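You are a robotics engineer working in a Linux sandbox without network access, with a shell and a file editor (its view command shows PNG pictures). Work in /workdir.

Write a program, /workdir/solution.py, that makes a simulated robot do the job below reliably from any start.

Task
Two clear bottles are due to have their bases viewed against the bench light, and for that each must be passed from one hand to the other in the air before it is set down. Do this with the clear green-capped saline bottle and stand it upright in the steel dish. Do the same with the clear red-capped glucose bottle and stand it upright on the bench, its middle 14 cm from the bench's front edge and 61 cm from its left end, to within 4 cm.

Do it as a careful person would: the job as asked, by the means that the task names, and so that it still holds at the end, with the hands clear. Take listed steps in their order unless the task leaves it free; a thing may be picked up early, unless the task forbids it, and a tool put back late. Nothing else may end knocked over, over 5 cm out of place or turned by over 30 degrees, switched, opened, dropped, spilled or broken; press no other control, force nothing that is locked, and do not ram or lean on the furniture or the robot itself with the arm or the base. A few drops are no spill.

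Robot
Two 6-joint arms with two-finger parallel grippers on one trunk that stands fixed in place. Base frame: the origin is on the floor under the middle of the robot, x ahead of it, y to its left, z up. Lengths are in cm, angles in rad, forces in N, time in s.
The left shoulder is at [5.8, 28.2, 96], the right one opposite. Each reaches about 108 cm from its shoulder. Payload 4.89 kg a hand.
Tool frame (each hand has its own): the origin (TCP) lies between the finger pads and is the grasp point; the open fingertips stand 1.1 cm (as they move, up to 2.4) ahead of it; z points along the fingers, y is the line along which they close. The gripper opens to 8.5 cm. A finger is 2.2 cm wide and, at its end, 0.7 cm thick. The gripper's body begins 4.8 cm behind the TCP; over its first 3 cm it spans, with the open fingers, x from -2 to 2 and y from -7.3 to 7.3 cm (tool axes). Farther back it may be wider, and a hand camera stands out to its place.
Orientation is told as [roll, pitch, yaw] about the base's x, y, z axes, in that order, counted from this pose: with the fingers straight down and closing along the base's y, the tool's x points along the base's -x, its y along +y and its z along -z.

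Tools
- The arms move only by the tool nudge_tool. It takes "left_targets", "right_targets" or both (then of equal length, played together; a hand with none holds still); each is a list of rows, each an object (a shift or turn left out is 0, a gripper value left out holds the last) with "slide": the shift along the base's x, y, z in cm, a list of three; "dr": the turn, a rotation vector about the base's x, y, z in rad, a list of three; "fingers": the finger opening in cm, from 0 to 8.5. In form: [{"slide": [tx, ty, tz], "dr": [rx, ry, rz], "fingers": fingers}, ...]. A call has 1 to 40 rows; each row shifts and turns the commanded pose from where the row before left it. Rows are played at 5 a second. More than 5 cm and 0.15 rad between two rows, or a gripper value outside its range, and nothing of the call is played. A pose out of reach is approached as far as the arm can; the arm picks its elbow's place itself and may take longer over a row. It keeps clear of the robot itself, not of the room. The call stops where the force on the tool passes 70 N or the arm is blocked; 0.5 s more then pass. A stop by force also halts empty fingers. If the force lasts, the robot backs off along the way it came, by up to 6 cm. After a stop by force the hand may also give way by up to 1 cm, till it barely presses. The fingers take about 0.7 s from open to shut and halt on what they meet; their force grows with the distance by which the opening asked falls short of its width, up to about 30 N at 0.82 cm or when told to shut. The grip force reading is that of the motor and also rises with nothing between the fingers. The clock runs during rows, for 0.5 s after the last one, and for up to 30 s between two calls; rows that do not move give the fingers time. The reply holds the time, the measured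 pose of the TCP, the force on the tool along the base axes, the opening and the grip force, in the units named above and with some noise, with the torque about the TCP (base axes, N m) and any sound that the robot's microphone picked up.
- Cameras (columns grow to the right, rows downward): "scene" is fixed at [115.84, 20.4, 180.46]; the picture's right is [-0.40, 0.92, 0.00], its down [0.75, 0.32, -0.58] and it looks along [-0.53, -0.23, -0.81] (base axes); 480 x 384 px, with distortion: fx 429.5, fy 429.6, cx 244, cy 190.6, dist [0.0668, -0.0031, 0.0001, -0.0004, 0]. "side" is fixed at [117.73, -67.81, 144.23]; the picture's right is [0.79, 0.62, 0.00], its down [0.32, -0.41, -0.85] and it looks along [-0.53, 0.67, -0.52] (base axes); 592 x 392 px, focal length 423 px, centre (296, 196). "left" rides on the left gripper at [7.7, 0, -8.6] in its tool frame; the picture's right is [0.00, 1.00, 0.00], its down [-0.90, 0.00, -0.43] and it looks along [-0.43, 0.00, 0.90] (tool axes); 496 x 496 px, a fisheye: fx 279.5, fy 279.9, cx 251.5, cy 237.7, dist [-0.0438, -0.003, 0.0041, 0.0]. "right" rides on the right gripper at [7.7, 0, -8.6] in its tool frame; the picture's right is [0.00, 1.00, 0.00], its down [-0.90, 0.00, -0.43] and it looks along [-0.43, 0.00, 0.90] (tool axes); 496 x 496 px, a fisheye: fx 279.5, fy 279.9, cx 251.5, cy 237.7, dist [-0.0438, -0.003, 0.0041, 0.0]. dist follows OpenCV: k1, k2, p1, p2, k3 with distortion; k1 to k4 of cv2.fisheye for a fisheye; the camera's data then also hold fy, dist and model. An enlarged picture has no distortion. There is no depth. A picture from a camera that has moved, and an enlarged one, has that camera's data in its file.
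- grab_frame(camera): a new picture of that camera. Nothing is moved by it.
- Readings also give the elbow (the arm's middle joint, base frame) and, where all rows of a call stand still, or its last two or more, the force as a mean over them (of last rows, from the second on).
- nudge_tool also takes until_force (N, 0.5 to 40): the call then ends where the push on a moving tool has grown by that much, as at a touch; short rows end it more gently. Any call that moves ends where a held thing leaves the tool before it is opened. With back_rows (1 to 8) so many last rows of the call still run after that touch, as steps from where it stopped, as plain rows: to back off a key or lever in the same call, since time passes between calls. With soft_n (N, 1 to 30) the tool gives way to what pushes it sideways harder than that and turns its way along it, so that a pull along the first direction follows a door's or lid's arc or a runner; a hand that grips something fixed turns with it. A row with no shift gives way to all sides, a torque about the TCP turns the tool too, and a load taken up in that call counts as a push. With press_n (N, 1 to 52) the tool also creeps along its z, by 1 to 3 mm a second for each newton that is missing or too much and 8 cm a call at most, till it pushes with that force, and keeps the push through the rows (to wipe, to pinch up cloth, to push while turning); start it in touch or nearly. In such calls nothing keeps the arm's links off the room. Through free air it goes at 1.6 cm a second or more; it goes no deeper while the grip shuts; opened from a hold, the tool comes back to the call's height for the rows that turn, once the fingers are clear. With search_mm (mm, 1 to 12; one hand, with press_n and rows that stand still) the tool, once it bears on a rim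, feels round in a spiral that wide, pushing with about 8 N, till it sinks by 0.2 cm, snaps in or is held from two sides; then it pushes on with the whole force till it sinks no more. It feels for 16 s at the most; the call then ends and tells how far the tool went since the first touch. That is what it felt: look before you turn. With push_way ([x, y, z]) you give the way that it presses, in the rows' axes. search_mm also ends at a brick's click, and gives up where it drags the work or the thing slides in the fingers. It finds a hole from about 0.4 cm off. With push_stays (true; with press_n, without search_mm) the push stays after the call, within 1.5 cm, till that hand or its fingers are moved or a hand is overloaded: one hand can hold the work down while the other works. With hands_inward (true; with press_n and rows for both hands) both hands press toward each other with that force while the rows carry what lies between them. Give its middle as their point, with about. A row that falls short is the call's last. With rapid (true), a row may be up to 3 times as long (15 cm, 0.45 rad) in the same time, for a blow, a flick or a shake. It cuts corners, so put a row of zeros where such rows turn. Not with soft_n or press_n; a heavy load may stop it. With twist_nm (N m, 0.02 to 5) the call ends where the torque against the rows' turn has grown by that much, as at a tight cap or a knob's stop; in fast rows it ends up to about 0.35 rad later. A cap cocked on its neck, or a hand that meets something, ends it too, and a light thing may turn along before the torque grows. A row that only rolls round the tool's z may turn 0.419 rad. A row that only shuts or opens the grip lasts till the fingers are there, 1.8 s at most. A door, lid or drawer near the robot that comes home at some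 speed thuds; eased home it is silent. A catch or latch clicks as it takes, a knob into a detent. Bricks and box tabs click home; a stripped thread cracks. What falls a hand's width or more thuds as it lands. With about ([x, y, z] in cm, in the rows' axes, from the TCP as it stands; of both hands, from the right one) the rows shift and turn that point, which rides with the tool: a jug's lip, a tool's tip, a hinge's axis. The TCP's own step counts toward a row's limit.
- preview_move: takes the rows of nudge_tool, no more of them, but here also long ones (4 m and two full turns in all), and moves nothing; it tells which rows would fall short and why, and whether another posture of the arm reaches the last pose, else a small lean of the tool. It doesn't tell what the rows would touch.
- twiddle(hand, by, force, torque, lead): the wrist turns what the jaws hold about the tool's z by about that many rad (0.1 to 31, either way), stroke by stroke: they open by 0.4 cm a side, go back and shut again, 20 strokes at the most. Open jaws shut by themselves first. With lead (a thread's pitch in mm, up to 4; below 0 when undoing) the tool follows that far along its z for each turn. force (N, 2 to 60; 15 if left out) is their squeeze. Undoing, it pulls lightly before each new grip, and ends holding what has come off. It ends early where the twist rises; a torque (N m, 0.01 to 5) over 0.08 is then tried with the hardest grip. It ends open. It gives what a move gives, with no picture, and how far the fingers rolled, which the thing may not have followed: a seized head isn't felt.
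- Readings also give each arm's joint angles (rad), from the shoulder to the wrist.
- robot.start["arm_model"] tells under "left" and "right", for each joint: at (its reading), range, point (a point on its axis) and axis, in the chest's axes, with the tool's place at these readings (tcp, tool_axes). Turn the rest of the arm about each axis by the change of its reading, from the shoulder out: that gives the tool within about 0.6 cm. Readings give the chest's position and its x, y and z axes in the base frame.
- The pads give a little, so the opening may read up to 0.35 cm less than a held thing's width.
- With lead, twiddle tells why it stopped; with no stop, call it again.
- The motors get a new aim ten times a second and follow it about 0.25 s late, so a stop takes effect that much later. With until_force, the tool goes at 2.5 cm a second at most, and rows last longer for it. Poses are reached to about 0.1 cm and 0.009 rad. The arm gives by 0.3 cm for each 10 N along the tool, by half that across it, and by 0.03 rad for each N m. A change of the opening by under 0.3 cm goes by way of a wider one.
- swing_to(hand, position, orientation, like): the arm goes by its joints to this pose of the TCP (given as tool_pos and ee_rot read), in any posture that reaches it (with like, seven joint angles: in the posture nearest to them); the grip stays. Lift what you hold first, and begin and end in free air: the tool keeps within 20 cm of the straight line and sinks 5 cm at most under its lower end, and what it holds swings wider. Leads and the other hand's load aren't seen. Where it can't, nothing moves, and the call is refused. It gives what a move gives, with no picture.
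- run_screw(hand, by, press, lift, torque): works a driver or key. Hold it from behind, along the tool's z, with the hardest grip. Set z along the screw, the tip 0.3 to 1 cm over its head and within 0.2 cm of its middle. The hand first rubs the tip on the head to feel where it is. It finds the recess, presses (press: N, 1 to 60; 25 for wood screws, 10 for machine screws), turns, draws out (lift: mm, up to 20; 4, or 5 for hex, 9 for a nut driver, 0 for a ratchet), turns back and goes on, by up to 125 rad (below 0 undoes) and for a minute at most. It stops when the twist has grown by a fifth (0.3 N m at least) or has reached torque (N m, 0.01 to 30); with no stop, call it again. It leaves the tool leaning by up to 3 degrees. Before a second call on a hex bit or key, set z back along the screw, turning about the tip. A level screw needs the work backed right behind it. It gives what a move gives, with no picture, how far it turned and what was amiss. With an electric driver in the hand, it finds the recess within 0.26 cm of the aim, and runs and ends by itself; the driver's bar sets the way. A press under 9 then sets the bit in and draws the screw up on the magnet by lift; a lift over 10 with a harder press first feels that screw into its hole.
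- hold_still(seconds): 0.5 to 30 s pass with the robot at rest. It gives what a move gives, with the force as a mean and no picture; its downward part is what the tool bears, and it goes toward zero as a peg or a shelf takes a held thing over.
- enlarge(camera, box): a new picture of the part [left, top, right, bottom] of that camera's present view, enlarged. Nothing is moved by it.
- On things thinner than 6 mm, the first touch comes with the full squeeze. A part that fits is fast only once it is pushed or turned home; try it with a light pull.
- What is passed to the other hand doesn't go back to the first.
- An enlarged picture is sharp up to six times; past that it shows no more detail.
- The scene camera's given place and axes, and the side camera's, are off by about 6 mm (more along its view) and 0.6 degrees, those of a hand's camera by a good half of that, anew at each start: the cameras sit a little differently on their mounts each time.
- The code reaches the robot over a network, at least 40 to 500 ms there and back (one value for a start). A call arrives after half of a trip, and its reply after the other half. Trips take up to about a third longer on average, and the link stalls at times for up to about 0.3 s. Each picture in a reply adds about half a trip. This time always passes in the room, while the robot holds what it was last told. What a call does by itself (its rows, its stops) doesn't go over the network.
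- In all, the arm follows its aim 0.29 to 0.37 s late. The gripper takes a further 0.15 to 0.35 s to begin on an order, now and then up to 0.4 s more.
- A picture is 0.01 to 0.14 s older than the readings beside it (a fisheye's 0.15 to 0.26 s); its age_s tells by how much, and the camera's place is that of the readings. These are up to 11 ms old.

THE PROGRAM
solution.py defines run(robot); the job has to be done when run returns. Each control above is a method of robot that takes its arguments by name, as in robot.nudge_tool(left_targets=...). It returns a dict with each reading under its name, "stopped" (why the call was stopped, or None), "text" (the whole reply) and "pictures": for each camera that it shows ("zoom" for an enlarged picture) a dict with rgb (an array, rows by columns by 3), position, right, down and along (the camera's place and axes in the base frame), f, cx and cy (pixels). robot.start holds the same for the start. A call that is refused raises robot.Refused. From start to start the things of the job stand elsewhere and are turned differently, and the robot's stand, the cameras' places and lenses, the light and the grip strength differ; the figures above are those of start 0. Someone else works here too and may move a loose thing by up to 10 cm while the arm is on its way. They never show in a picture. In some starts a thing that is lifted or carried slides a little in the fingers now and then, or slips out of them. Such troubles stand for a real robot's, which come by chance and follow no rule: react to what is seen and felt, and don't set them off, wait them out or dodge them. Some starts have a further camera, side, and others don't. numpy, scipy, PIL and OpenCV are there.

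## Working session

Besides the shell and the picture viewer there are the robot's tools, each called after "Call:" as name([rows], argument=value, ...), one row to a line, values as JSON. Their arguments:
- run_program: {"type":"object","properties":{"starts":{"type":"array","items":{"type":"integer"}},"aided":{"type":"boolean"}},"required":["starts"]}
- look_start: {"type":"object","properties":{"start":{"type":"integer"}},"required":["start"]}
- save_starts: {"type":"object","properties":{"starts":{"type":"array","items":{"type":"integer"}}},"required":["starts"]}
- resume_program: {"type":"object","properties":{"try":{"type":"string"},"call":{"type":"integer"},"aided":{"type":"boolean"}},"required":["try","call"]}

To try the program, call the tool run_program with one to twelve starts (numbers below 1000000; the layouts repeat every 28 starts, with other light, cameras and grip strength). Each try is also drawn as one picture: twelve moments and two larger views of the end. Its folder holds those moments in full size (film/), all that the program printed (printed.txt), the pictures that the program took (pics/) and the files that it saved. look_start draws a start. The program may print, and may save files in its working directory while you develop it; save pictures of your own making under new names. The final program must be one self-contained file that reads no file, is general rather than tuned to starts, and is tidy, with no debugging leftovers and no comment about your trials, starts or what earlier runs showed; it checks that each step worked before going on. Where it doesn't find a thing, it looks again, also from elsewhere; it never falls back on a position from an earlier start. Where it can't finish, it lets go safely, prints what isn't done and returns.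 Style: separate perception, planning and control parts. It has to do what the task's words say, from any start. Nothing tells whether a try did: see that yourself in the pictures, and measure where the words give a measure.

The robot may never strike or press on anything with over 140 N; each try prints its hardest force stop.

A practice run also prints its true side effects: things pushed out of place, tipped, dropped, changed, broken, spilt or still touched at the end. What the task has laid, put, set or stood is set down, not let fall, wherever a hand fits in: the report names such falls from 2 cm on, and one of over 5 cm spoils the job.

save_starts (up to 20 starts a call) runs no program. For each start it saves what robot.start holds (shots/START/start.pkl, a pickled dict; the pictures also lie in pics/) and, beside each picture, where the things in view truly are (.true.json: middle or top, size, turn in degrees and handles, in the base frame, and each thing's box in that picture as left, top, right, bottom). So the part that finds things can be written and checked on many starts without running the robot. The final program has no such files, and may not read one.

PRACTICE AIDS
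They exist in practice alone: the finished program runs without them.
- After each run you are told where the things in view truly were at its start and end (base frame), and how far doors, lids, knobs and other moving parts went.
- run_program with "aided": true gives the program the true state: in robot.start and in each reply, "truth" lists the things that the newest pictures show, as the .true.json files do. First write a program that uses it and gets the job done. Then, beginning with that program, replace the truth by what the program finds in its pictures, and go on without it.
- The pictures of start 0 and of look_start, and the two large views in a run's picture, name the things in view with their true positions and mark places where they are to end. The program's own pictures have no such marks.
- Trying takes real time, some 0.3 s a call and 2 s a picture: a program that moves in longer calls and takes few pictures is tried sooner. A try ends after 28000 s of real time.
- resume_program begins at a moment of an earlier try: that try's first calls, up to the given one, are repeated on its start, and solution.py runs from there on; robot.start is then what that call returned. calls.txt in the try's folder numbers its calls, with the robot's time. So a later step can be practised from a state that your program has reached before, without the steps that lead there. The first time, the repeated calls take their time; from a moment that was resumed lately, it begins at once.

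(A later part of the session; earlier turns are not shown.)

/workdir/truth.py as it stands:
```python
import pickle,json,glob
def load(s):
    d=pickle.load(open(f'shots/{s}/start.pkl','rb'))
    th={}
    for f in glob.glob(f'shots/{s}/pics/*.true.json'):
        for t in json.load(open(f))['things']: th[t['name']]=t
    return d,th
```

```bash
cd /workdir; python3 -c "
from truth import *
for s in range(40):
    d,th=load(s);p=d['pictures']
    print(s,[k for k in ('side',) if k in p], p['scene']['position'],p['scene']['f'],p['scene']['rgb'].shape,p['left']['rgb'].shape,p['left']['f'],p['left'].get('model'))
    print('     ',' | '.join(f\"{n[:9]} {t.get('centre',t.get('top'))} {t.get('size')} {t.get('yaw')}\" for n,t in sorted(th.items())))
    for n,t in th.items():
        if 'size' not in t: print('       ',t)
"
```

```text
0 ['side'] [115.84  20.4  180.46] 429.5 (384, 480, 3) (496, 496, 3) 279.5 fisheye
      glucose b [77.6, 15.8, 98.0] [6.8, 6.8, 16.0] 180.0 | saline bo [75.5, -4.8, 98.0] [6.8, 6.8, 16.0] 142.0 | steel ben [108.5, 4.5, 90.0] [178.0, 85.0] -90.0 | steel dis [79.3, -25.6, 91.0] [15.0, 26.0, 2.0] -175.0
1 ['side'] [128.11 -58.56 165.98] 348.4 (384, 480, 3) (496, 496, 3) 279.5 fisheye
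      glucose b [80.4, 10.7, 98.0] [6.8, 6.8, 16.0] -28.0 | saline bo [77.9, -8.8, 98.0] [6.8, 6.8, 16.0] 84.0 | steel ben [108.5, -0.5, 90.0] [178.0, 85.0] -90.0 | steel dis [77.0, -43.0, 91.0] [15.0, 26.0, 2.0] -13.0
2 ['side'] [115.25 -51.09 171.47] 352.4 (384, 480, 3) (496, 496, 3) 279.5 fisheye
      glucose b [74.2, 10.9, 98.0] [6.8, 6.8, 16.0] 25.0 | saline bo [77.5, -8.9, 98.0] [6.8, 6.8, 16.0] -138.0 | steel ben [108.5, -0.5, 90.0] [178.0, 85.0] -90.0 | steel dis [74.8, -35.0, 91.0] [15.0, 26.0, 2.0] -83.0
3 ['side'] [ 86.44  57.53 176.89] 346.6 (384, 480, 3) (496, 496, 3) 279.5 fisheye
      glucose b [75.9, 21.6, 98.0] [6.8, 6.8, 16.0] 79.0 | saline bo [72.3, -0.6, 98.0] [6.8, 6.8, 16.0] -11.0 | steel ben [108.5, 9.5, 90.0] [178.0, 85.0] -90.0 | steel dis [73.0, -33.0, 91.0] [15.0, 26.0, 2.0] 19.0
4 ['side'] [ 86.36  52.18 179.62] 375.7 (384, 480, 3) (496, 496, 3) 279.5 fisheye
      glucose b [74.1, 13.4, 98.0] [6.8, 6.8, 16.0] 125.0 | saline bo [74.1, -6.4, 98.0] [6.8, 6.8, 16.0] 132.0 | steel ben [108.5, 4.5, 90.0] [178.0, 85.0] -90.0 | steel dis [81.2, -34.2, 91.0] [15.0, 26.0, 2.0] 178.0
5 ['side'] [ 88.03  65.49 158.84] 413.4 (384, 480, 3) (496, 496, 3) 279.5 fisheye
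      glucose b [71.6, 8.3, 98.0] [6.8, 6.8, 16.0] 36.0 | saline bo [72.8, -8.2, 98.0] [6.8, 6.8, 16.0] 123.0 | steel ben [103.5, -0.5, 90.0] [178.0, 85.0] -90.0 | steel dis [73.3, -46.5, 91.0] [15.0, 26.0, 2.0] 169.0
6 ['side'] [104.05 -49.18 184.39] 322.8 (384, 480, 3) (496, 496, 3) 279.5 fisheye
      glucose b [75.8, 16.5, 98.0] [6.8, 6.8, 16.0] -40.0 | saline bo [74.2, -4.5, 98.0] [6.8, 6.8, 16.0] -70.0 | steel ben [108.5, 4.5, 90.0] [178.0, 85.0] -90.0 | steel dis [76.1, -40.3, 91.0] [15.0, 26.0, 2.0] 87.0 | stop butt [54.0, -63.9, 131.2] None None | wetted am [95.5, -13.0, 93.2] [3.0, 3.0, 5.7] -100.0
        {'name': 'stop button', 'centre': [54.0, -63.9, 131.2], 'handles': [[53.4, -63.9, 131.2]], 'moves': 'slides', 'axis': [1.0, 0.0, 0.0], 'now': -0.0, 'shut_open': [0.0, 0.5]}
7 ['side'] [133.92 -52.9  159.59] 372.8 (384, 480, 3) (496, 496, 3) 279.5 fisheye
      glucose b [80.7, 16.6, 98.0] [6.8, 6.8, 16.0] 79.0 | saline bo [84.5, -5.4, 98.0] [6.8, 6.8, 16.0] -16.0 | steel ben [113.5, 4.5, 90.0] [178.0, 85.0] -90.0 | steel dis [82.5, -33.7, 91.0] [15.0, 26.0, 2.0] 12.0
8 ['side'] [115.42  28.6  183.82] 399.2 (384, 480, 3) (496, 496, 3) 279.5 fisheye
      glucose b [83.2, 13.9, 98.0] [6.8, 6.8, 16.0] 133.0 | saline bo [82.7, -6.8, 98.0] [6.8, 6.8, 16.0] 101.0 | steel ben [113.5, 4.5, 90.0] [178.0, 85.0] -90.0 | steel dis [79.8, -32.7, 91.0] [15.0, 26.0, 2.0] -146.0
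9 ['side'] [117.53 -32.11 177.58] 360.0 (384, 480, 3) (496, 496, 3) 279.5 fisheye
      glucose b [84.7, 19.6, 98.0] [6.8, 6.8, 16.0] -83.0 | saline bo [84.0, -1.0, 98.0] [6.8, 6.8, 16.0] -27.0 | steel ben [113.5, 9.5, 90.0] [178.0, 85.0] -90.0 | steel dis [81.2, -22.5, 91.0] [15.0, 26.0, 2.0] 173.0
10 ['side'] [ 87.56 -64.49 179.83] 309.1 (384, 480, 3) (496, 496, 3) 279.5 fisheye
      glucose b [81.5, 14.0, 98.0] [6.8, 6.8, 16.0] 62.0 | saline bo [79.3, -3.7, 98.0] [6.8, 6.8, 16.0] -72.0 | steel ben [108.5, 4.5, 90.0] [178.0, 85.0] -90.0 | steel dis [75.3, -33.7, 91.0] [15.0, 26.0, 2.0] -144.0
11 ['side'] [ 94.36  57.85 168.  ] 384.6 (384, 480, 3) (496, 496, 3) 279.5 fisheye
      glucose b [81.4, 15.9, 98.0] [6.8, 6.8, 16.0] 155.0 | saline bo [79.0, -6.9, 98.0] [6.8, 6.8, 16.0] 17.0 | steel ben [108.5, 4.5, 90.0] [178.0, 85.0] -90.0 | steel dis [74.9, -28.6, 91.0] [15.0, 26.0, 2.0] -12.0
12 ['side'] [112.13 -66.42 170.89] 327.8 (384, 480, 3) (496, 496, 3) 279.5 fisheye
      glucose b [78.6, 14.5, 98.0] [6.8, 6.8, 16.0] -139.0 | saline bo [79.1, -6.4, 98.0] [6.8, 6.8, 16.0] 76.0 | speed dia [58.5, -64.5, 139.0] None None | steel ben [113.5, 4.5, 90.0] [178.0, 85.0] -90.0 | steel dis [82.1, -36.0, 91.0] [15.0, 26.0, 2.0] -14.0 | stop butt [59.0, -63.9, 131.2] None None
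        {'name': 'stop button', 'centre': [59.0, -63.9, 131.2], 'handles': [[58.4, -63.9, 131.2]], 'moves': 'slides', 'axis': [1.0, 0.0, 0.0], 'now': -0.0, 'shut_open': [0.0, 0.5]}
        {'name': 'speed dial', 'centre': [58.5, -64.5, 139.0], 'handles': [[57.8, -64.5, 139.0]], 'moves': 'turns', 'axis': [1.0, 0.0, 0.0], 'pivot': [59.8, -64.5, 139.0], 'now': 0.0, 'shut_open': [0.0, 90.0]}
13 ['side'] [109.37 -44.04 183.03] 333.1 (384, 480, 3) (496, 496, 3) 279.5 fisheye
      glucose b [81.4, 9.1, 98.0] [6.8, 6.8, 16.0] 93.0 | saline bo [81.3, -10.8, 98.0] [6.8, 6.8, 16.0] 165.0 | steel ben [113.5, -0.5, 90.0] [178.0, 85.0] -90.0 | steel dis [79.8, -31.2, 91.0] [15.0, 26.0, 2.0] -26.0
14 ['side'] [129.51 -66.88 155.44] 376.4 (384, 480, 3) (496, 496, 3) 279.5 fisheye
      glucose b [81.2, 13.2, 98.0] [6.8, 6.8, 16.0] 158.0 | saline bo [79.6, -3.9, 98.0] [6.8, 6.8, 16.0] 134.0 | steel ben [108.5, 4.5, 90.0] [178.0, 85.0] -90.0 | steel dis [75.0, -42.3, 91.0] [15.0, 26.0, 2.0] 164.0 | stop butt [54.0, -63.9, 131.2] None None
        {'name': 'stop button', 'centre': [54.0, -63.9, 131.2], 'handles': [[53.4, -63.9, 131.2]], 'moves': 'slides', 'axis': [1.0, 0.0, 0.0], 'now': -0.0, 'shut_open': [0.0, 0.5]}
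15 ['side'] [ 79.5  -55.36 176.52] 328.5 (384, 480, 3) (496, 496, 3) 279.5 fisheye
      glucose b [75.7, 14.0, 98.0] [6.8, 6.8, 16.0] -84.0 | saline bo [72.6, -6.3, 98.0] [6.8, 6.8, 16.0] -140.0 | steel ben [103.5, 4.5, 90.0] [178.0, 85.0] -90.0 | steel dis [70.1, -26.2, 91.0] [15.0, 26.0, 2.0] 2.0
16 ['side'] [106.09 -37.19 179.17] 336.8 (384, 480, 3) (496, 496, 3) 279.5 fisheye
      glucose b [68.9, 18.8, 98.0] [6.8, 6.8, 16.0] -128.0 | saline bo [68.2, -0.7, 98.0] [6.8, 6.8, 16.0] 44.0 | steel ben [103.5, 9.5, 90.0] [178.0, 85.0] -90.0 | steel dis [70.4, -22.3, 91.0] [15.0, 26.0, 2.0] -37.0 | stop butt [49.0, -58.9, 131.2] None None
        {'name': 'stop button', 'centre': [49.0, -58.9, 131.2], 'handles': [[48.4, -58.9, 131.2]], 'moves': 'slides', 'axis': [1.0, 0.0, 0.0], 'now': -0.0, 'shut_open': [0.0, 0.5]}
17 ['side'] [ 80.59  70.17 156.97] 423.2 (384, 480, 3) (496, 496, 3) 279.5 fisheye
      glucose b [80.5, 10.5, 98.0] [6.8, 6.8, 16.0] -50.0 | saline bo [83.9, -11.9, 98.0] [6.8, 6.8, 16.0] 153.0 | steel ben [113.5, -0.5, 90.0] [178.0, 85.0] -90.0 | steel dis [81.6, -34.6, 91.0] [15.0, 26.0, 2.0] 170.0
18 ['side'] [113.76 -58.4  177.47] 320.9 (384, 480, 3) (496, 496, 3) 279.5 fisheye
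      glucose b [85.1, 20.2, 98.0] [6.8, 6.8, 16.0] -38.0 | saline bo [82.0, 0.0, 98.0] [6.8, 6.8, 16.0] -90.0 | steel ben [113.5, 9.5, 90.0] [178.0, 85.0] -90.0 | steel dis [81.1, -34.4, 91.0] [15.0, 26.0, 2.0] 30.0
19 ['side'] [ 93.07 -72.15 165.8 ] 337.8 (384, 480, 3) (496, 496, 3) 279.5 fisheye
      glucose b [78.7, 9.5, 98.0] [6.8, 6.8, 16.0] -38.0 | saline bo [82.0, -10.0, 98.0] [6.8, 6.8, 16.0] -90.0 | steel ben [113.5, -0.5, 90.0] [178.0, 85.0] -90.0 | steel dis [78.2, -29.8, 91.0] [15.0, 26.0, 2.0] -162.0
20 ['side'] [113.18 -65.5  152.02] 370.2 (384, 480, 3) (496, 496, 3) 279.5 fisheye
      glucose b [74.3, 8.3, 98.0] [6.8, 6.8, 16.0] 139.0 | saline bo [72.0, -10.0, 98.0] [6.8, 6.8, 16.0] -90.0 | steel ben [103.5, -0.5, 90.0] [178.0, 85.0] -90.0 | steel dis [72.2, -31.1, 91.0] [15.0, 26.0, 2.0] -5.0
21 ['side'] [128.61  36.16 168.31] 379.1 (384, 480, 3) (496, 496, 3) 279.5 fisheye
      glucose b [80.0, 16.3, 98.0] [6.8, 6.8, 16.0] -27.0 | saline bo [84.2, -6.2, 98.0] [6.8, 6.8, 16.0] 153.0 | speed dia [53.5, -64.5, 139.0] None None | steel ben [108.5, 4.5, 90.0] [178.0, 85.0] -90.0 | steel dis [75.3, -43.5, 91.0] [15.0, 26.0, 2.0] -13.0 | stop butt [54.0, -63.9, 131.2] None None
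        {'name': 'stop button', 'centre': [54.0, -63.9, 131.2], 'handles': [[53.4, -63.9, 131.2]], 'moves': 'slides', 'axis': [1.0, 0.0, 0.0], 'now': -0.0, 'shut_open': [0.0, 0.5]}
        {'name': 'speed dial', 'centre': [53.5, -64.5, 139.0], 'handles': [[52.8, -64.5, 139.0]], 'moves': 'turns', 'axis': [1.0, 0.0, 0.0], 'pivot': [54.8, -64.5, 139.0], 'now': 0.0, 'shut_open': [0.0, 90.0]}
22 ['side'] [124.18 -35.56 172.17] 418.9 (384, 480, 3) (496, 496, 3) 279.5 fisheye
      glucose b [71.6, 13.8, 98.0] [6.8, 6.8, 16.0] 20.0 | saline bo [69.3, -6.5, 98.0] [6.8, 6.8, 16.0] 84.0 | steel ben [103.5, 4.5, 90.0] [178.0, 85.0] -90.0 | steel dis [69.0, -38.2, 91.0] [15.0, 26.0, 2.0] -176.0 | stop butt [49.0, -63.9, 131.2] None None
        {'name': 'stop button', 'centre': [49.0, -63.9, 131.2], 'handles': [[48.4, -63.9, 131.2]], 'moves': 'slides', 'axis': [1.0, 0.0, 0.0], 'now': -0.0, 'shut_open': [0.0, 0.5]}
23 ['side'] [108.53  38.31 182.65] 395.3 (384, 480, 3) (496, 496, 3) 279.5 fisheye
      glucose b [80.9, 20.1, 98.0] [6.8, 6.8, 16.0] -163.0 | saline bo [79.5, 0.7, 98.0] [6.8, 6.8, 16.0] -15.0 | steel ben [113.5, 9.5, 90.0] [178.0, 85.0] -90.0 | steel dis [79.5, -26.7, 91.0] [15.0, 26.0, 2.0] -87.0
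24 ['side'] [106.88 -66.78 168.36] 333.6 (384, 480, 3) (496, 496, 3) 279.5 fisheye
      glucose b [80.8, 15.9, 98.0] [6.8, 6.8, 16.0] -83.0 | saline bo [77.1, -5.6, 98.0] [6.8, 6.8, 16.0] -148.0 | steel ben [108.5, 4.5, 90.0] [178.0, 85.0] -90.0 | steel dis [77.9, -33.7, 91.0] [15.0, 26.0, 2.0] 167.0 | wetted am [95.5, -13.0, 93.2] [3.0, 3.0, 5.7] -100.0
25 ['side'] [129.43 -19.74 188.16] 363.6 (384, 480, 3) (496, 496, 3) 279.5 fisheye
      glucose b [79.7, 16.3, 98.0] [6.8, 6.8, 16.0] -133.0 | saline bo [79.6, -4.0, 98.0] [6.8, 6.8, 16.0] -54.0 | steel ben [108.5, 4.5, 90.0] [178.0, 85.0] -90.0 | steel dis [76.2, -47.4, 91.0] [15.0, 26.0, 2.0] 149.0
26 ['side'] [140.08 -42.79 216.69] 508.0 (384, 480, 3) (496, 496, 3) 279.5 fisheye
      glucose b [82.9, 10.0, 98.0] [6.8, 6.8, 16.0] -103.0 | saline bo [79.4, -9.9, 98.0] [6.8, 6.8, 16.0] 68.0 | steel ben [108.5, -0.5, 90.0] [178.0, 85.0] -90.0 | steel dis [74.8, -47.1, 91.0] [15.0, 26.0, 2.0] 27.0
27 ['side'] [ 86.79  61.36 171.81] 393.2 (384, 480, 3) (496, 496, 3) 279.5 fisheye
      glucose b [82.2, 13.6, 98.0] [6.8, 6.8, 16.0] 163.0 | saline bo [85.3, -5.3, 98.0] [6.8, 6.8, 16.0] -38.0 | steel ben [113.5, 4.5, 90.0] [178.0, 85.0] -90.0 | steel dis [85.2, -28.4, 91.0] [15.0, 26.0, 2.0] 178.0
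28 ['side'] [105.84 -65.5  159.8 ] 356.2 (384, 480, 3) (496, 496, 3) 279.5 fisheye
      glucose b [77.6, 15.8, 98.0] [6.8, 6.8, 16.0] 180.0 | saline bo [75.5, -4.8, 98.0] [6.8, 6.8, 16.0] 142.0 | steel ben [108.5, 4.5, 90.0] [178.0, 85.0] -90.0 | steel dis [79.3, -25.6, 91.0] [15.0, 26.0, 2.0] -175.0
29 ['side'] [ 96.4   62.14 160.1 ] 412.7 (384, 480, 3) (496, 496, 3) 279.5 fisheye
      glucose b [80.4, 10.7, 98.0] [6.8, 6.8, 16.0] -28.0 | saline bo [77.9, -8.8, 98.0] [6.8, 6.8, 16.0] 84.0 | steel ben [108.5, -0.5, 90.0] [178.0, 85.0] -90.0 | steel dis [77.0, -43.0, 91.0] [15.0, 26.0, 2.0] -13.0
30 ['side'] [139.24 -76.44 184.6 ] 508.0 (384, 480, 3) (496, 496, 3) 279.5 fisheye
      glucose b [74.2, 10.9, 98.0] [6.8, 6.8, 16.0] 25.0 | saline bo [77.5, -8.9, 98.0] [6.8, 6.8, 16.0] -138.0 | steel ben [108.5, -0.5, 90.0] [178.0, 85.0] -90.0 | steel dis [74.8, -35.0, 91.0] [15.0, 26.0, 2.0] -83.0
31 ['side'] [103.03 -63.64 171.78] 321.6 (384, 480, 3) (496, 496, 3) 279.5 fisheye
      glucose b [75.9, 21.6, 98.0] [6.8, 6.8, 16.0] 79.0 | saline bo [72.3, -0.6, 98.0] [6.8, 6.8, 16.0] -11.0 | steel ben [108.5, 9.5, 90.0] [178.0, 85.0] -90.0 | steel dis [73.0, -33.0, 91.0] [15.0, 26.0, 2.0] 19.0
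32 ['side'] [112.33  30.38 182.33] 397.6 (384, 480, 3) (496, 496, 3) 279.5 fisheye
      glucose b [74.1, 13.4, 98.0] [6.8, 6.8, 16.0] 125.0 | saline bo [74.1, -6.4, 98.0] [6.8, 6.8, 16.0] 132.0 | steel ben [108.5, 4.5, 90.0] [178.0, 85.0] -90.0 | steel dis [81.2, -34.2, 91.0] [15.0, 26.0, 2.0] 178.0
33 ['side'] [ 69.58  50.41 181.49] 349.8 (384, 480, 3) (496, 496, 3) 279.5 fisheye
      glucose b [71.6, 8.3, 98.0] [6.8, 6.8, 16.0] 36.0 | saline bo [72.8, -8.2, 98.0] [6.8, 6.8, 16.0] 123.0 | steel ben [103.5, -0.5, 90.0] [178.0, 85.0] -90.0 | steel dis [73.3, -46.5, 91.0] [15.0, 26.0, 2.0] 169.0
34 ['side'] [120.12  55.41 156.24] 411.4 (384, 480, 3) (496, 496, 3) 279.5 fisheye
      glucose b [75.8, 16.5, 98.0] [6.8, 6.8, 16.0] -40.0 | saline bo [74.2, -4.5, 98.0] [6.8, 6.8, 16.0] -70.0 | steel ben [108.5, 4.5, 90.0] [178.0, 85.0] -90.0 | steel dis [76.1, -40.3, 91.0] [15.0, 26.0, 2.0] 87.0
35 ['side'] [ 65.7   70.   164.55] 407.3 (384, 480, 3) (496, 496, 3) 279.5 fisheye
      glucose b [80.7, 16.6, 98.0] [6.8, 6.8, 16.0] 79.0 | saline bo [84.5, -5.4, 98.0] [6.8, 6.8, 16.0] -16.0 | steel ben [113.5, 4.5, 90.0] [178.0, 85.0] -90.0 | steel dis [82.5, -33.7, 91.0] [15.0, 26.0, 2.0] 12.0
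36 ['side'] [111.37 -59.66 174.94] 318.0 (384, 480, 3) (496, 496, 3) 279.5 fisheye
      glucose b [83.2, 13.9, 98.0] [6.8, 6.8, 16.0] 133.0 | saline bo [82.7, -6.8, 98.0] [6.8, 6.8, 16.0] 101.0 | steel ben [113.5, 4.5, 90.0] [178.0, 85.0] -90.0 | steel dis [79.8, -32.7, 91.0] [15.0, 26.0, 2.0] -146.0
37 ['side'] [ 86.41  68.05 169.68] 394.3 (384, 480, 3) (496, 496, 3) 279.5 fisheye
      glucose b [84.7, 19.6, 98.0] [6.8, 6.8, 16.0] -83.0 | saline bo [84.0, -1.0, 98.0] [6.8, 6.8, 16.0] -27.0 | steel ben [113.5, 9.5, 90.0] [178.0, 85.0] -90.0 | steel dis [81.2, -22.5, 91.0] [15.0, 26.0, 2.0] 173.0
38 ['side'] [ 97.7   97.5  178.19] 508.0 (384, 480, 3) (496, 496, 3) 279.5 fisheye
      glucose b [81.5, 14.0, 98.0] [6.8, 6.8, 16.0] 62.0 | saline bo [79.3, -3.7, 98.0] [6.8, 6.8, 16.0] -72.0 | steel ben [108.5, 4.5, 90.0] [178.0, 85.0] -90.0 | steel dis [75.3, -33.7, 91.0] [15.0, 26.0, 2.0] -144.0
39 ['side'] [141.43  73.4  172.47] 508.0 (384, 480, 3) (496, 496, 3) 279.5 fisheye
      glucose b [81.4, 15.9, 98.0] [6.8, 6.8, 16.0] 155.0 | saline bo [79.0, -6.9, 98.0] [6.8, 6.8, 16.0] 17.0 | steel ben [108.5, 4.5, 90.0] [178.0, 85.0] -90.0 | steel dis [74.9, -28.6, 91.0] [15.0, 26.0, 2.0] -11.0
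```

View /workdir/pics/m_scene0.png

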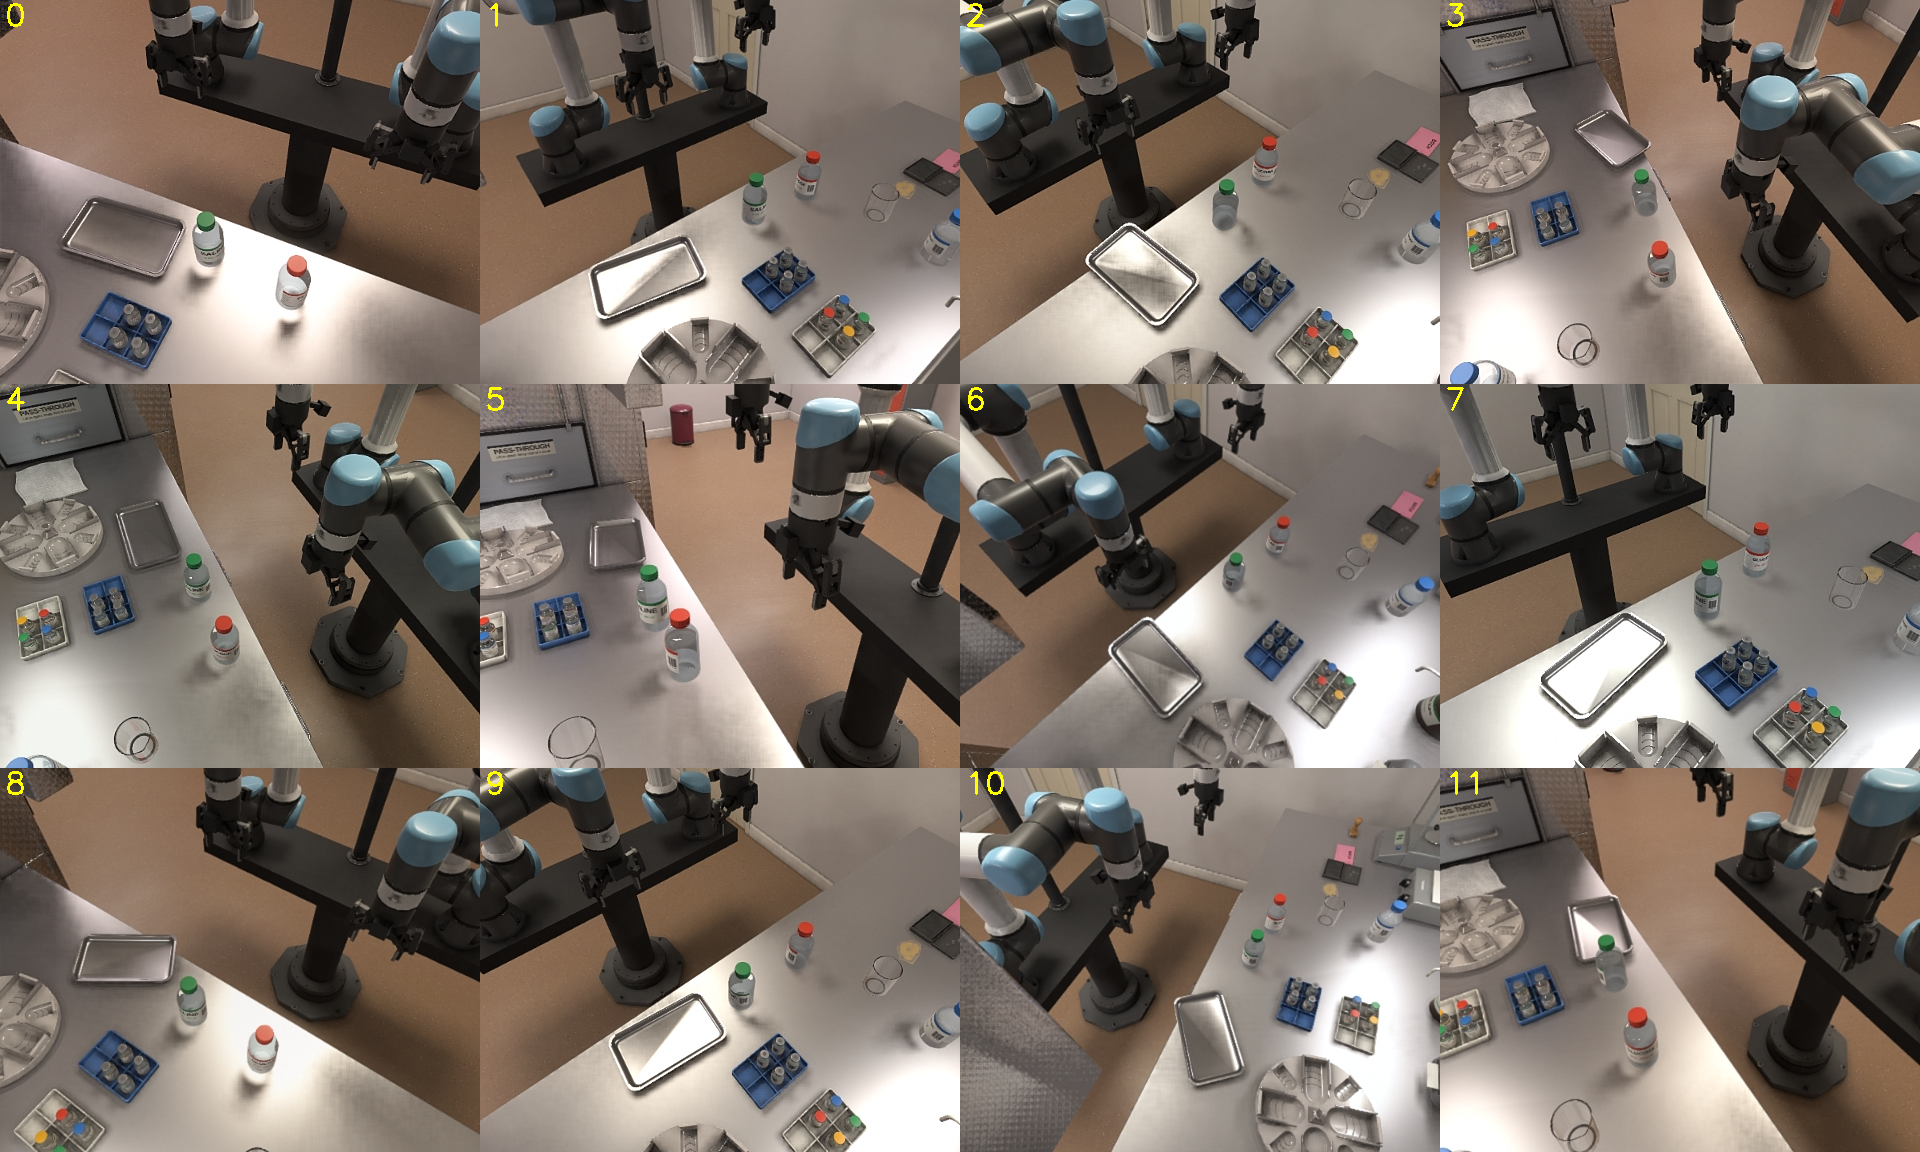

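View /workdir/pics/m_scene1.png

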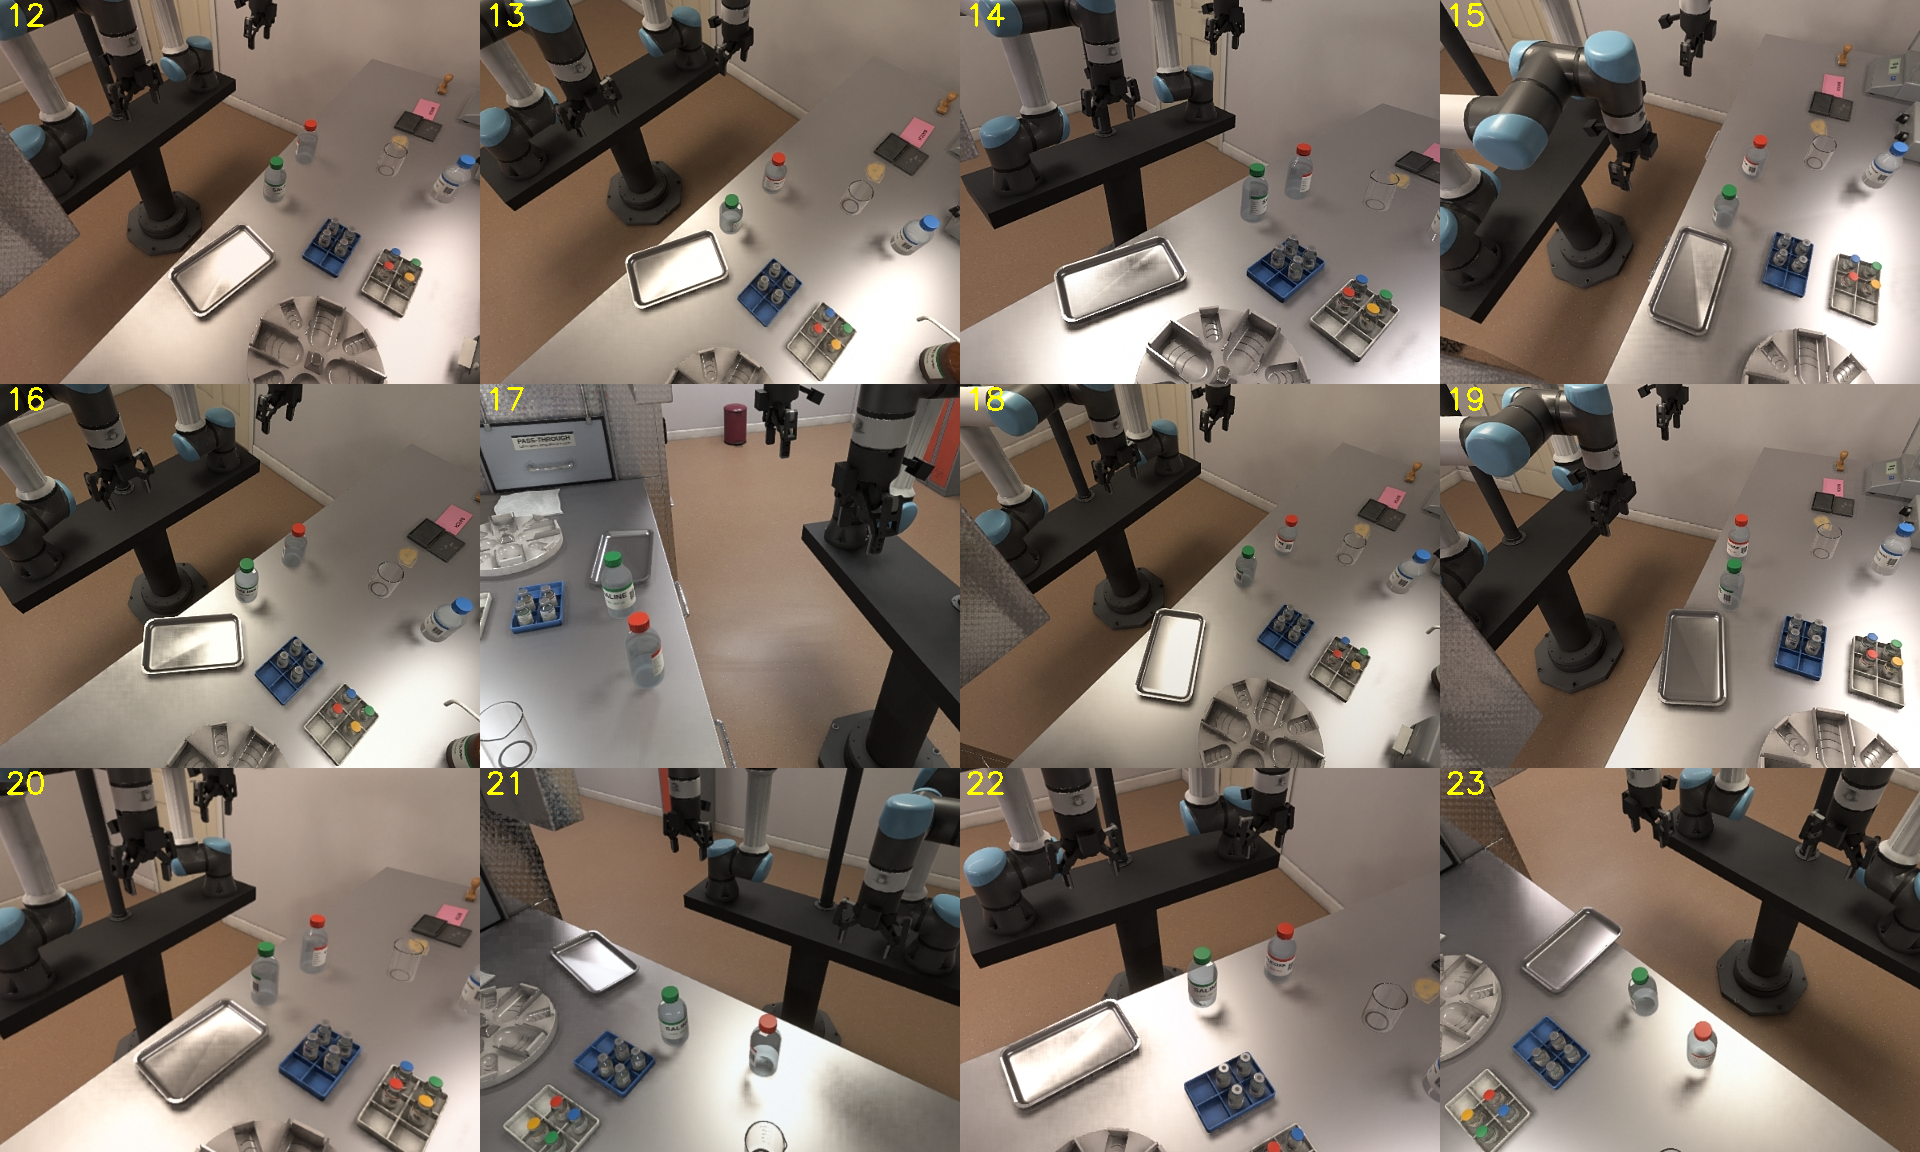

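View /workdir/pics/m_scene2.png

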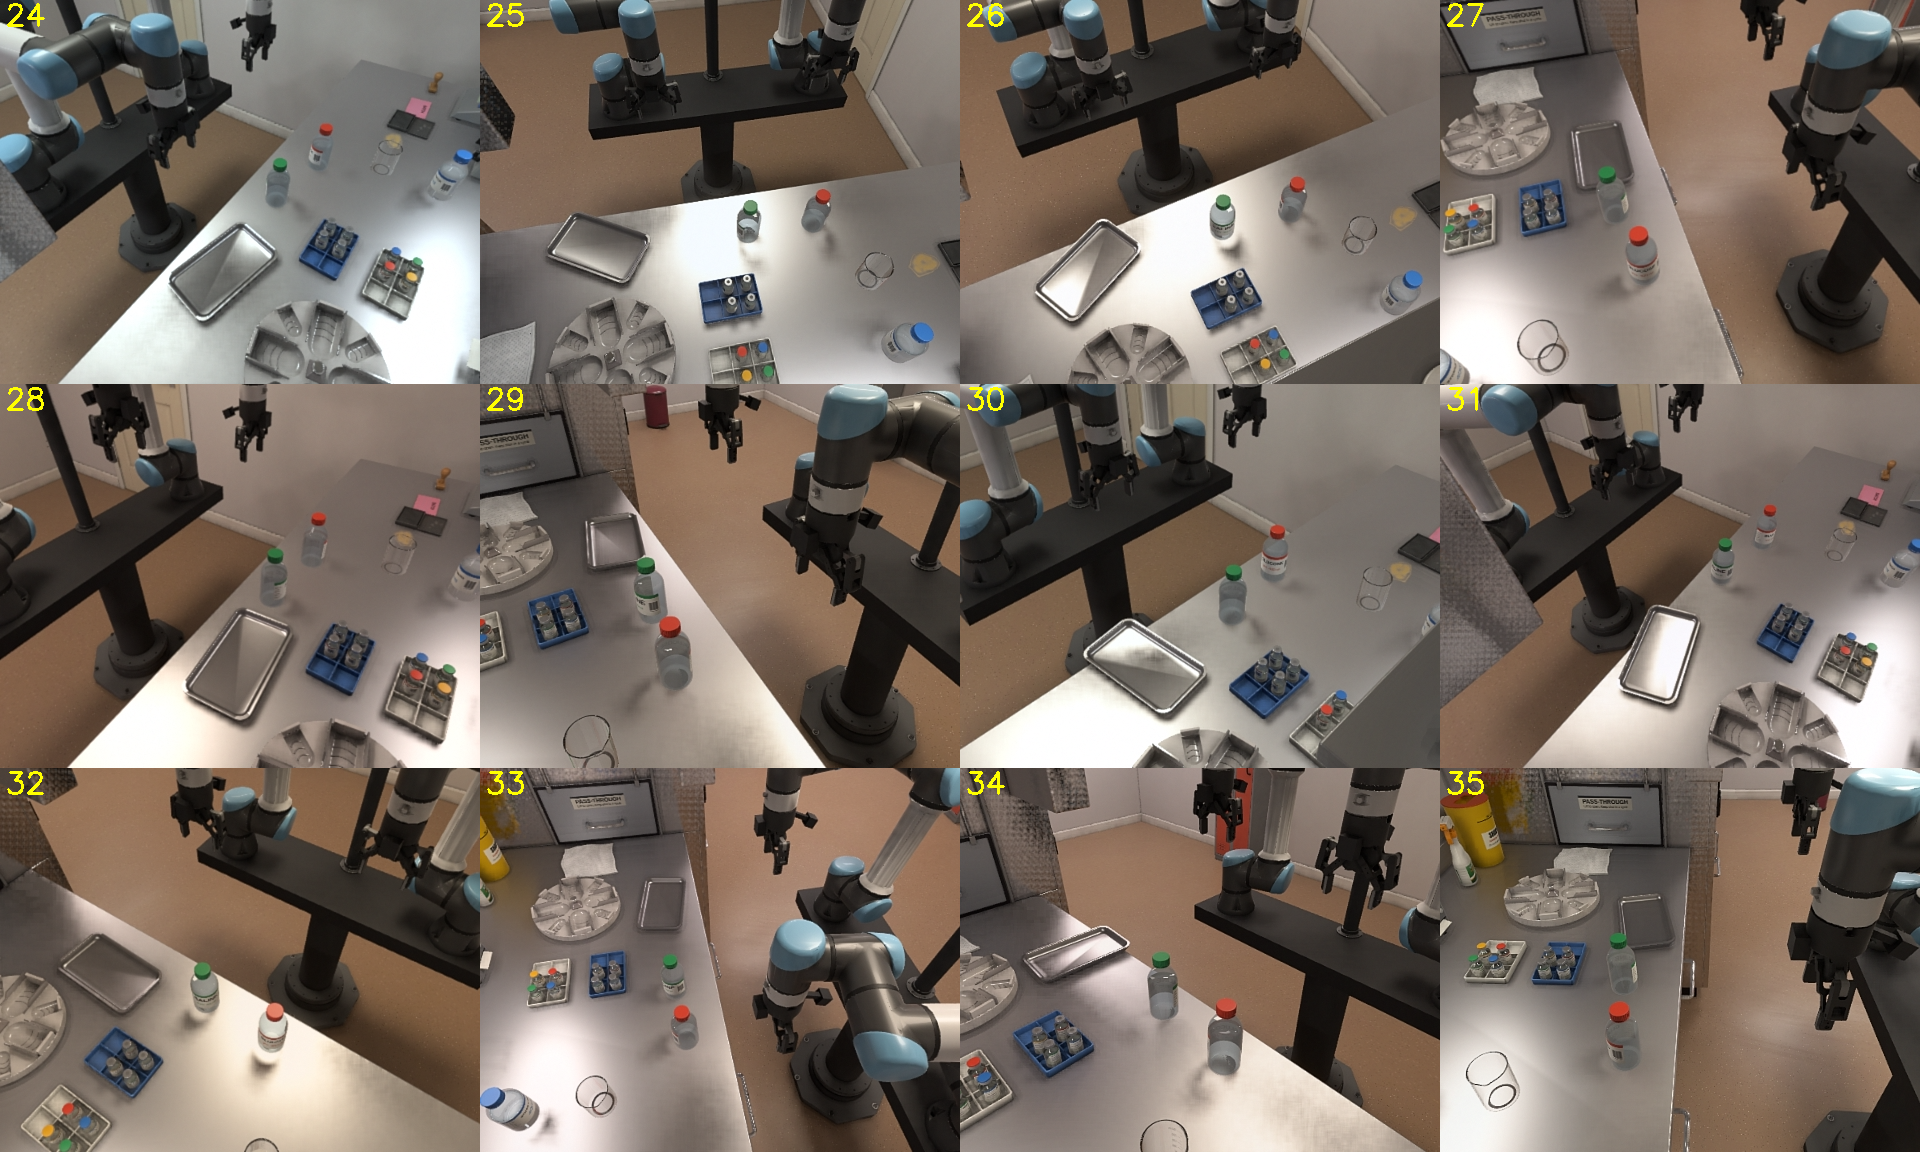

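```bash
cd /workdir; python3 -c "
from truth import *
import numpy as np,cv2
ims=[]
for s in range(0,9):
    d,th=load(s); im=d['pictures']['side']['rgb'].copy(); im=cv2.resize(im,(592,392)); cv2.putText(im,str(s),(5,25),0,1,(255,255,0),2); ims.append(im)
M=np.vstack([np.hstack(ims[i*3:i*3+3]) for i in range(3)])
cv2.imwrite(f'pics/m_side.png',M[...,::-1])
"
```

```text
(no output)
```

View /workdir/pics/m_side.png

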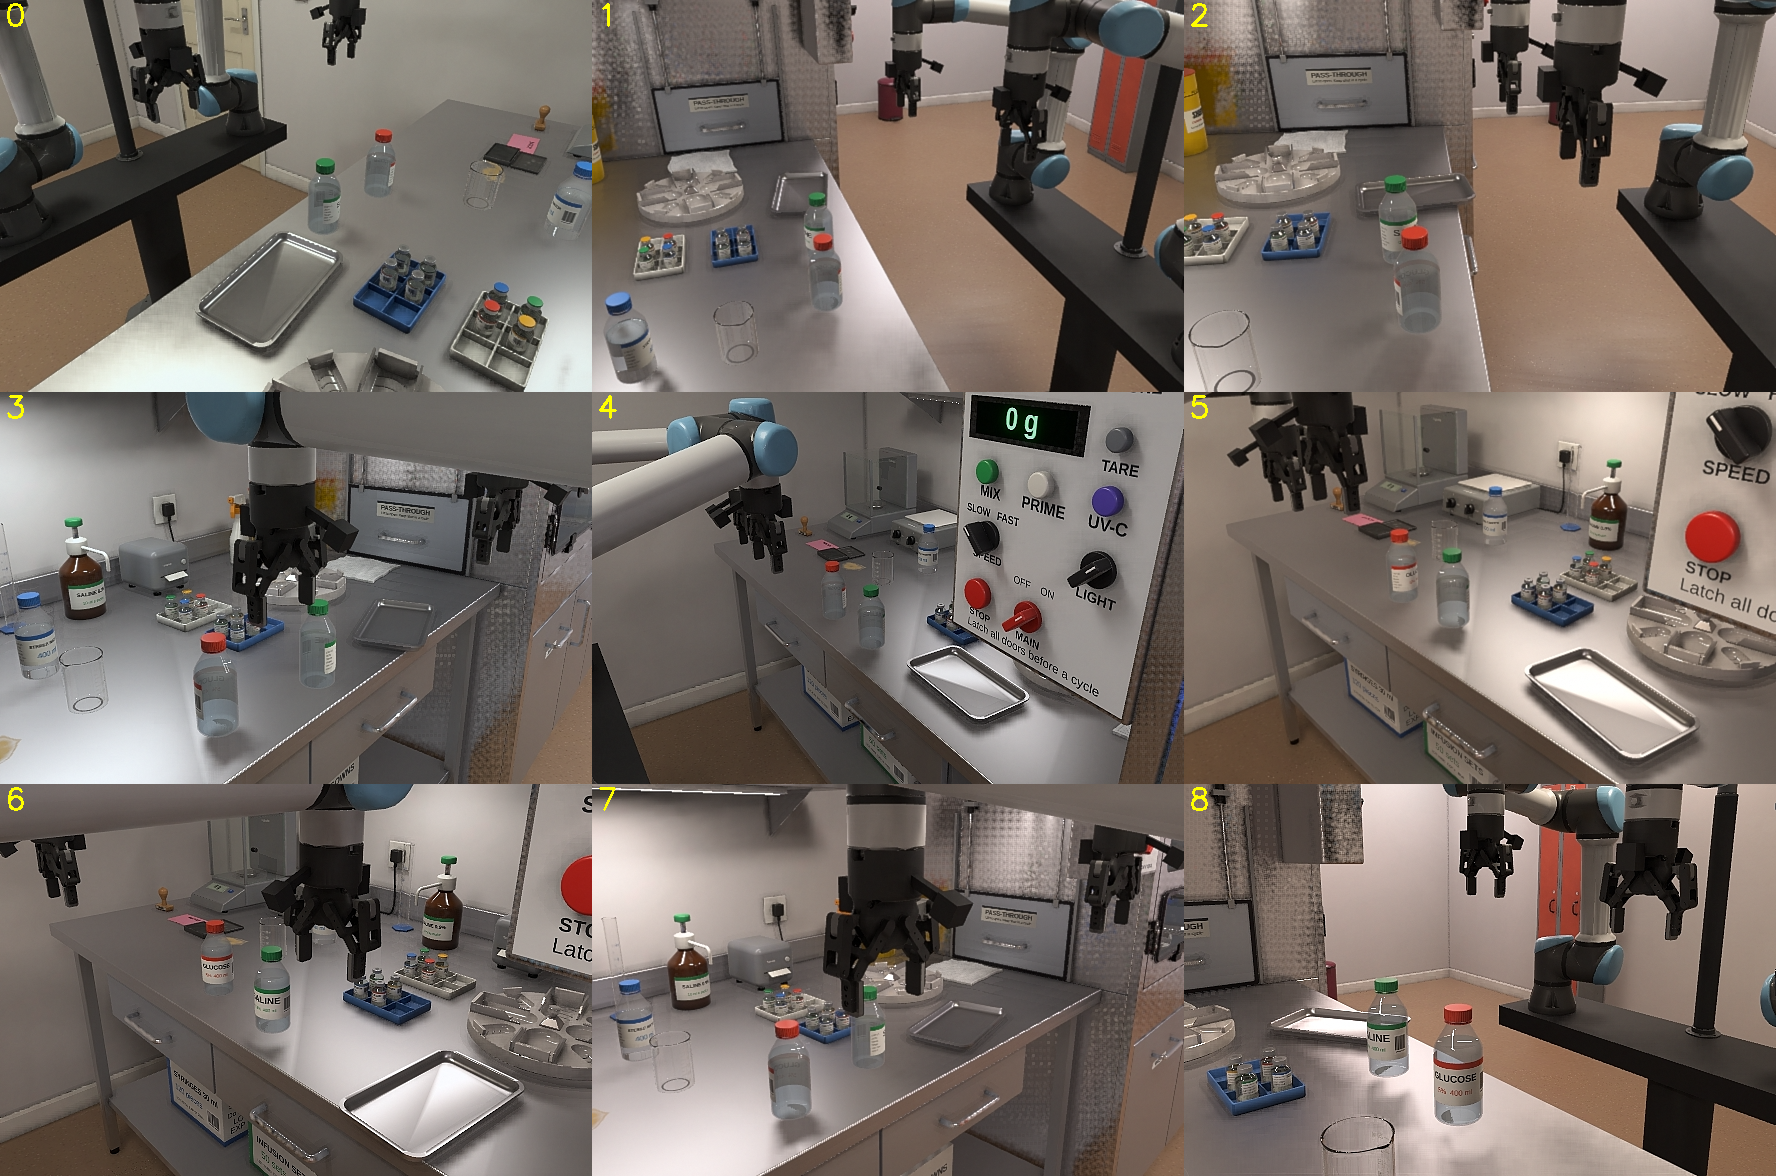

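Call:
look_start(start=16)

```text
time: 0.0
left_tool_pos: [47.97, 28.99, 123.86]
left_ee_rot: [0.0, 0.0, 0.0]
left_contact_force: [0.0, 0.2, 0.0]
left_wrist_torque: [-0.02, 0.03, 0.0]
left_gripper_width: 8.53
left_grip_force: 0.0
left_joint angles: [-0.009, -0.143, 0.0, 1.456, 1.312, 1.571, -0.009]
left_elbow: [0.07, 41.05, 138.24]
right_tool_pos: [44.48, -16.5, 122.88]
right_ee_rot: [0.0, -0.002, 0.0]
right_contact_force: [-0.1, 0.6, 0.5]
right_wrist_torque: [0.0, 0.01, 0.03]
right_gripper_width: 8.5
right_grip_force: 0.2
right_joint angles: [0.291, -0.096, 0.0, 1.44, 1.347, 1.571, 0.291]
right_elbow: [1.73, -42.31, 138.37]
chest position: [-0.02, 0.01, 96.0]
chest axes: [[1.0, 0.0, 0.0], [0.0, 1.0, 0.0], [0.0, 0.0, 1.0]]
pictures: runs/003_start16/pics/000_scene.png, runs/003_start16/pics/000_right.png, runs/003_start16/pics/000_left.png, runs/003_start16/pics/000_side.png
```

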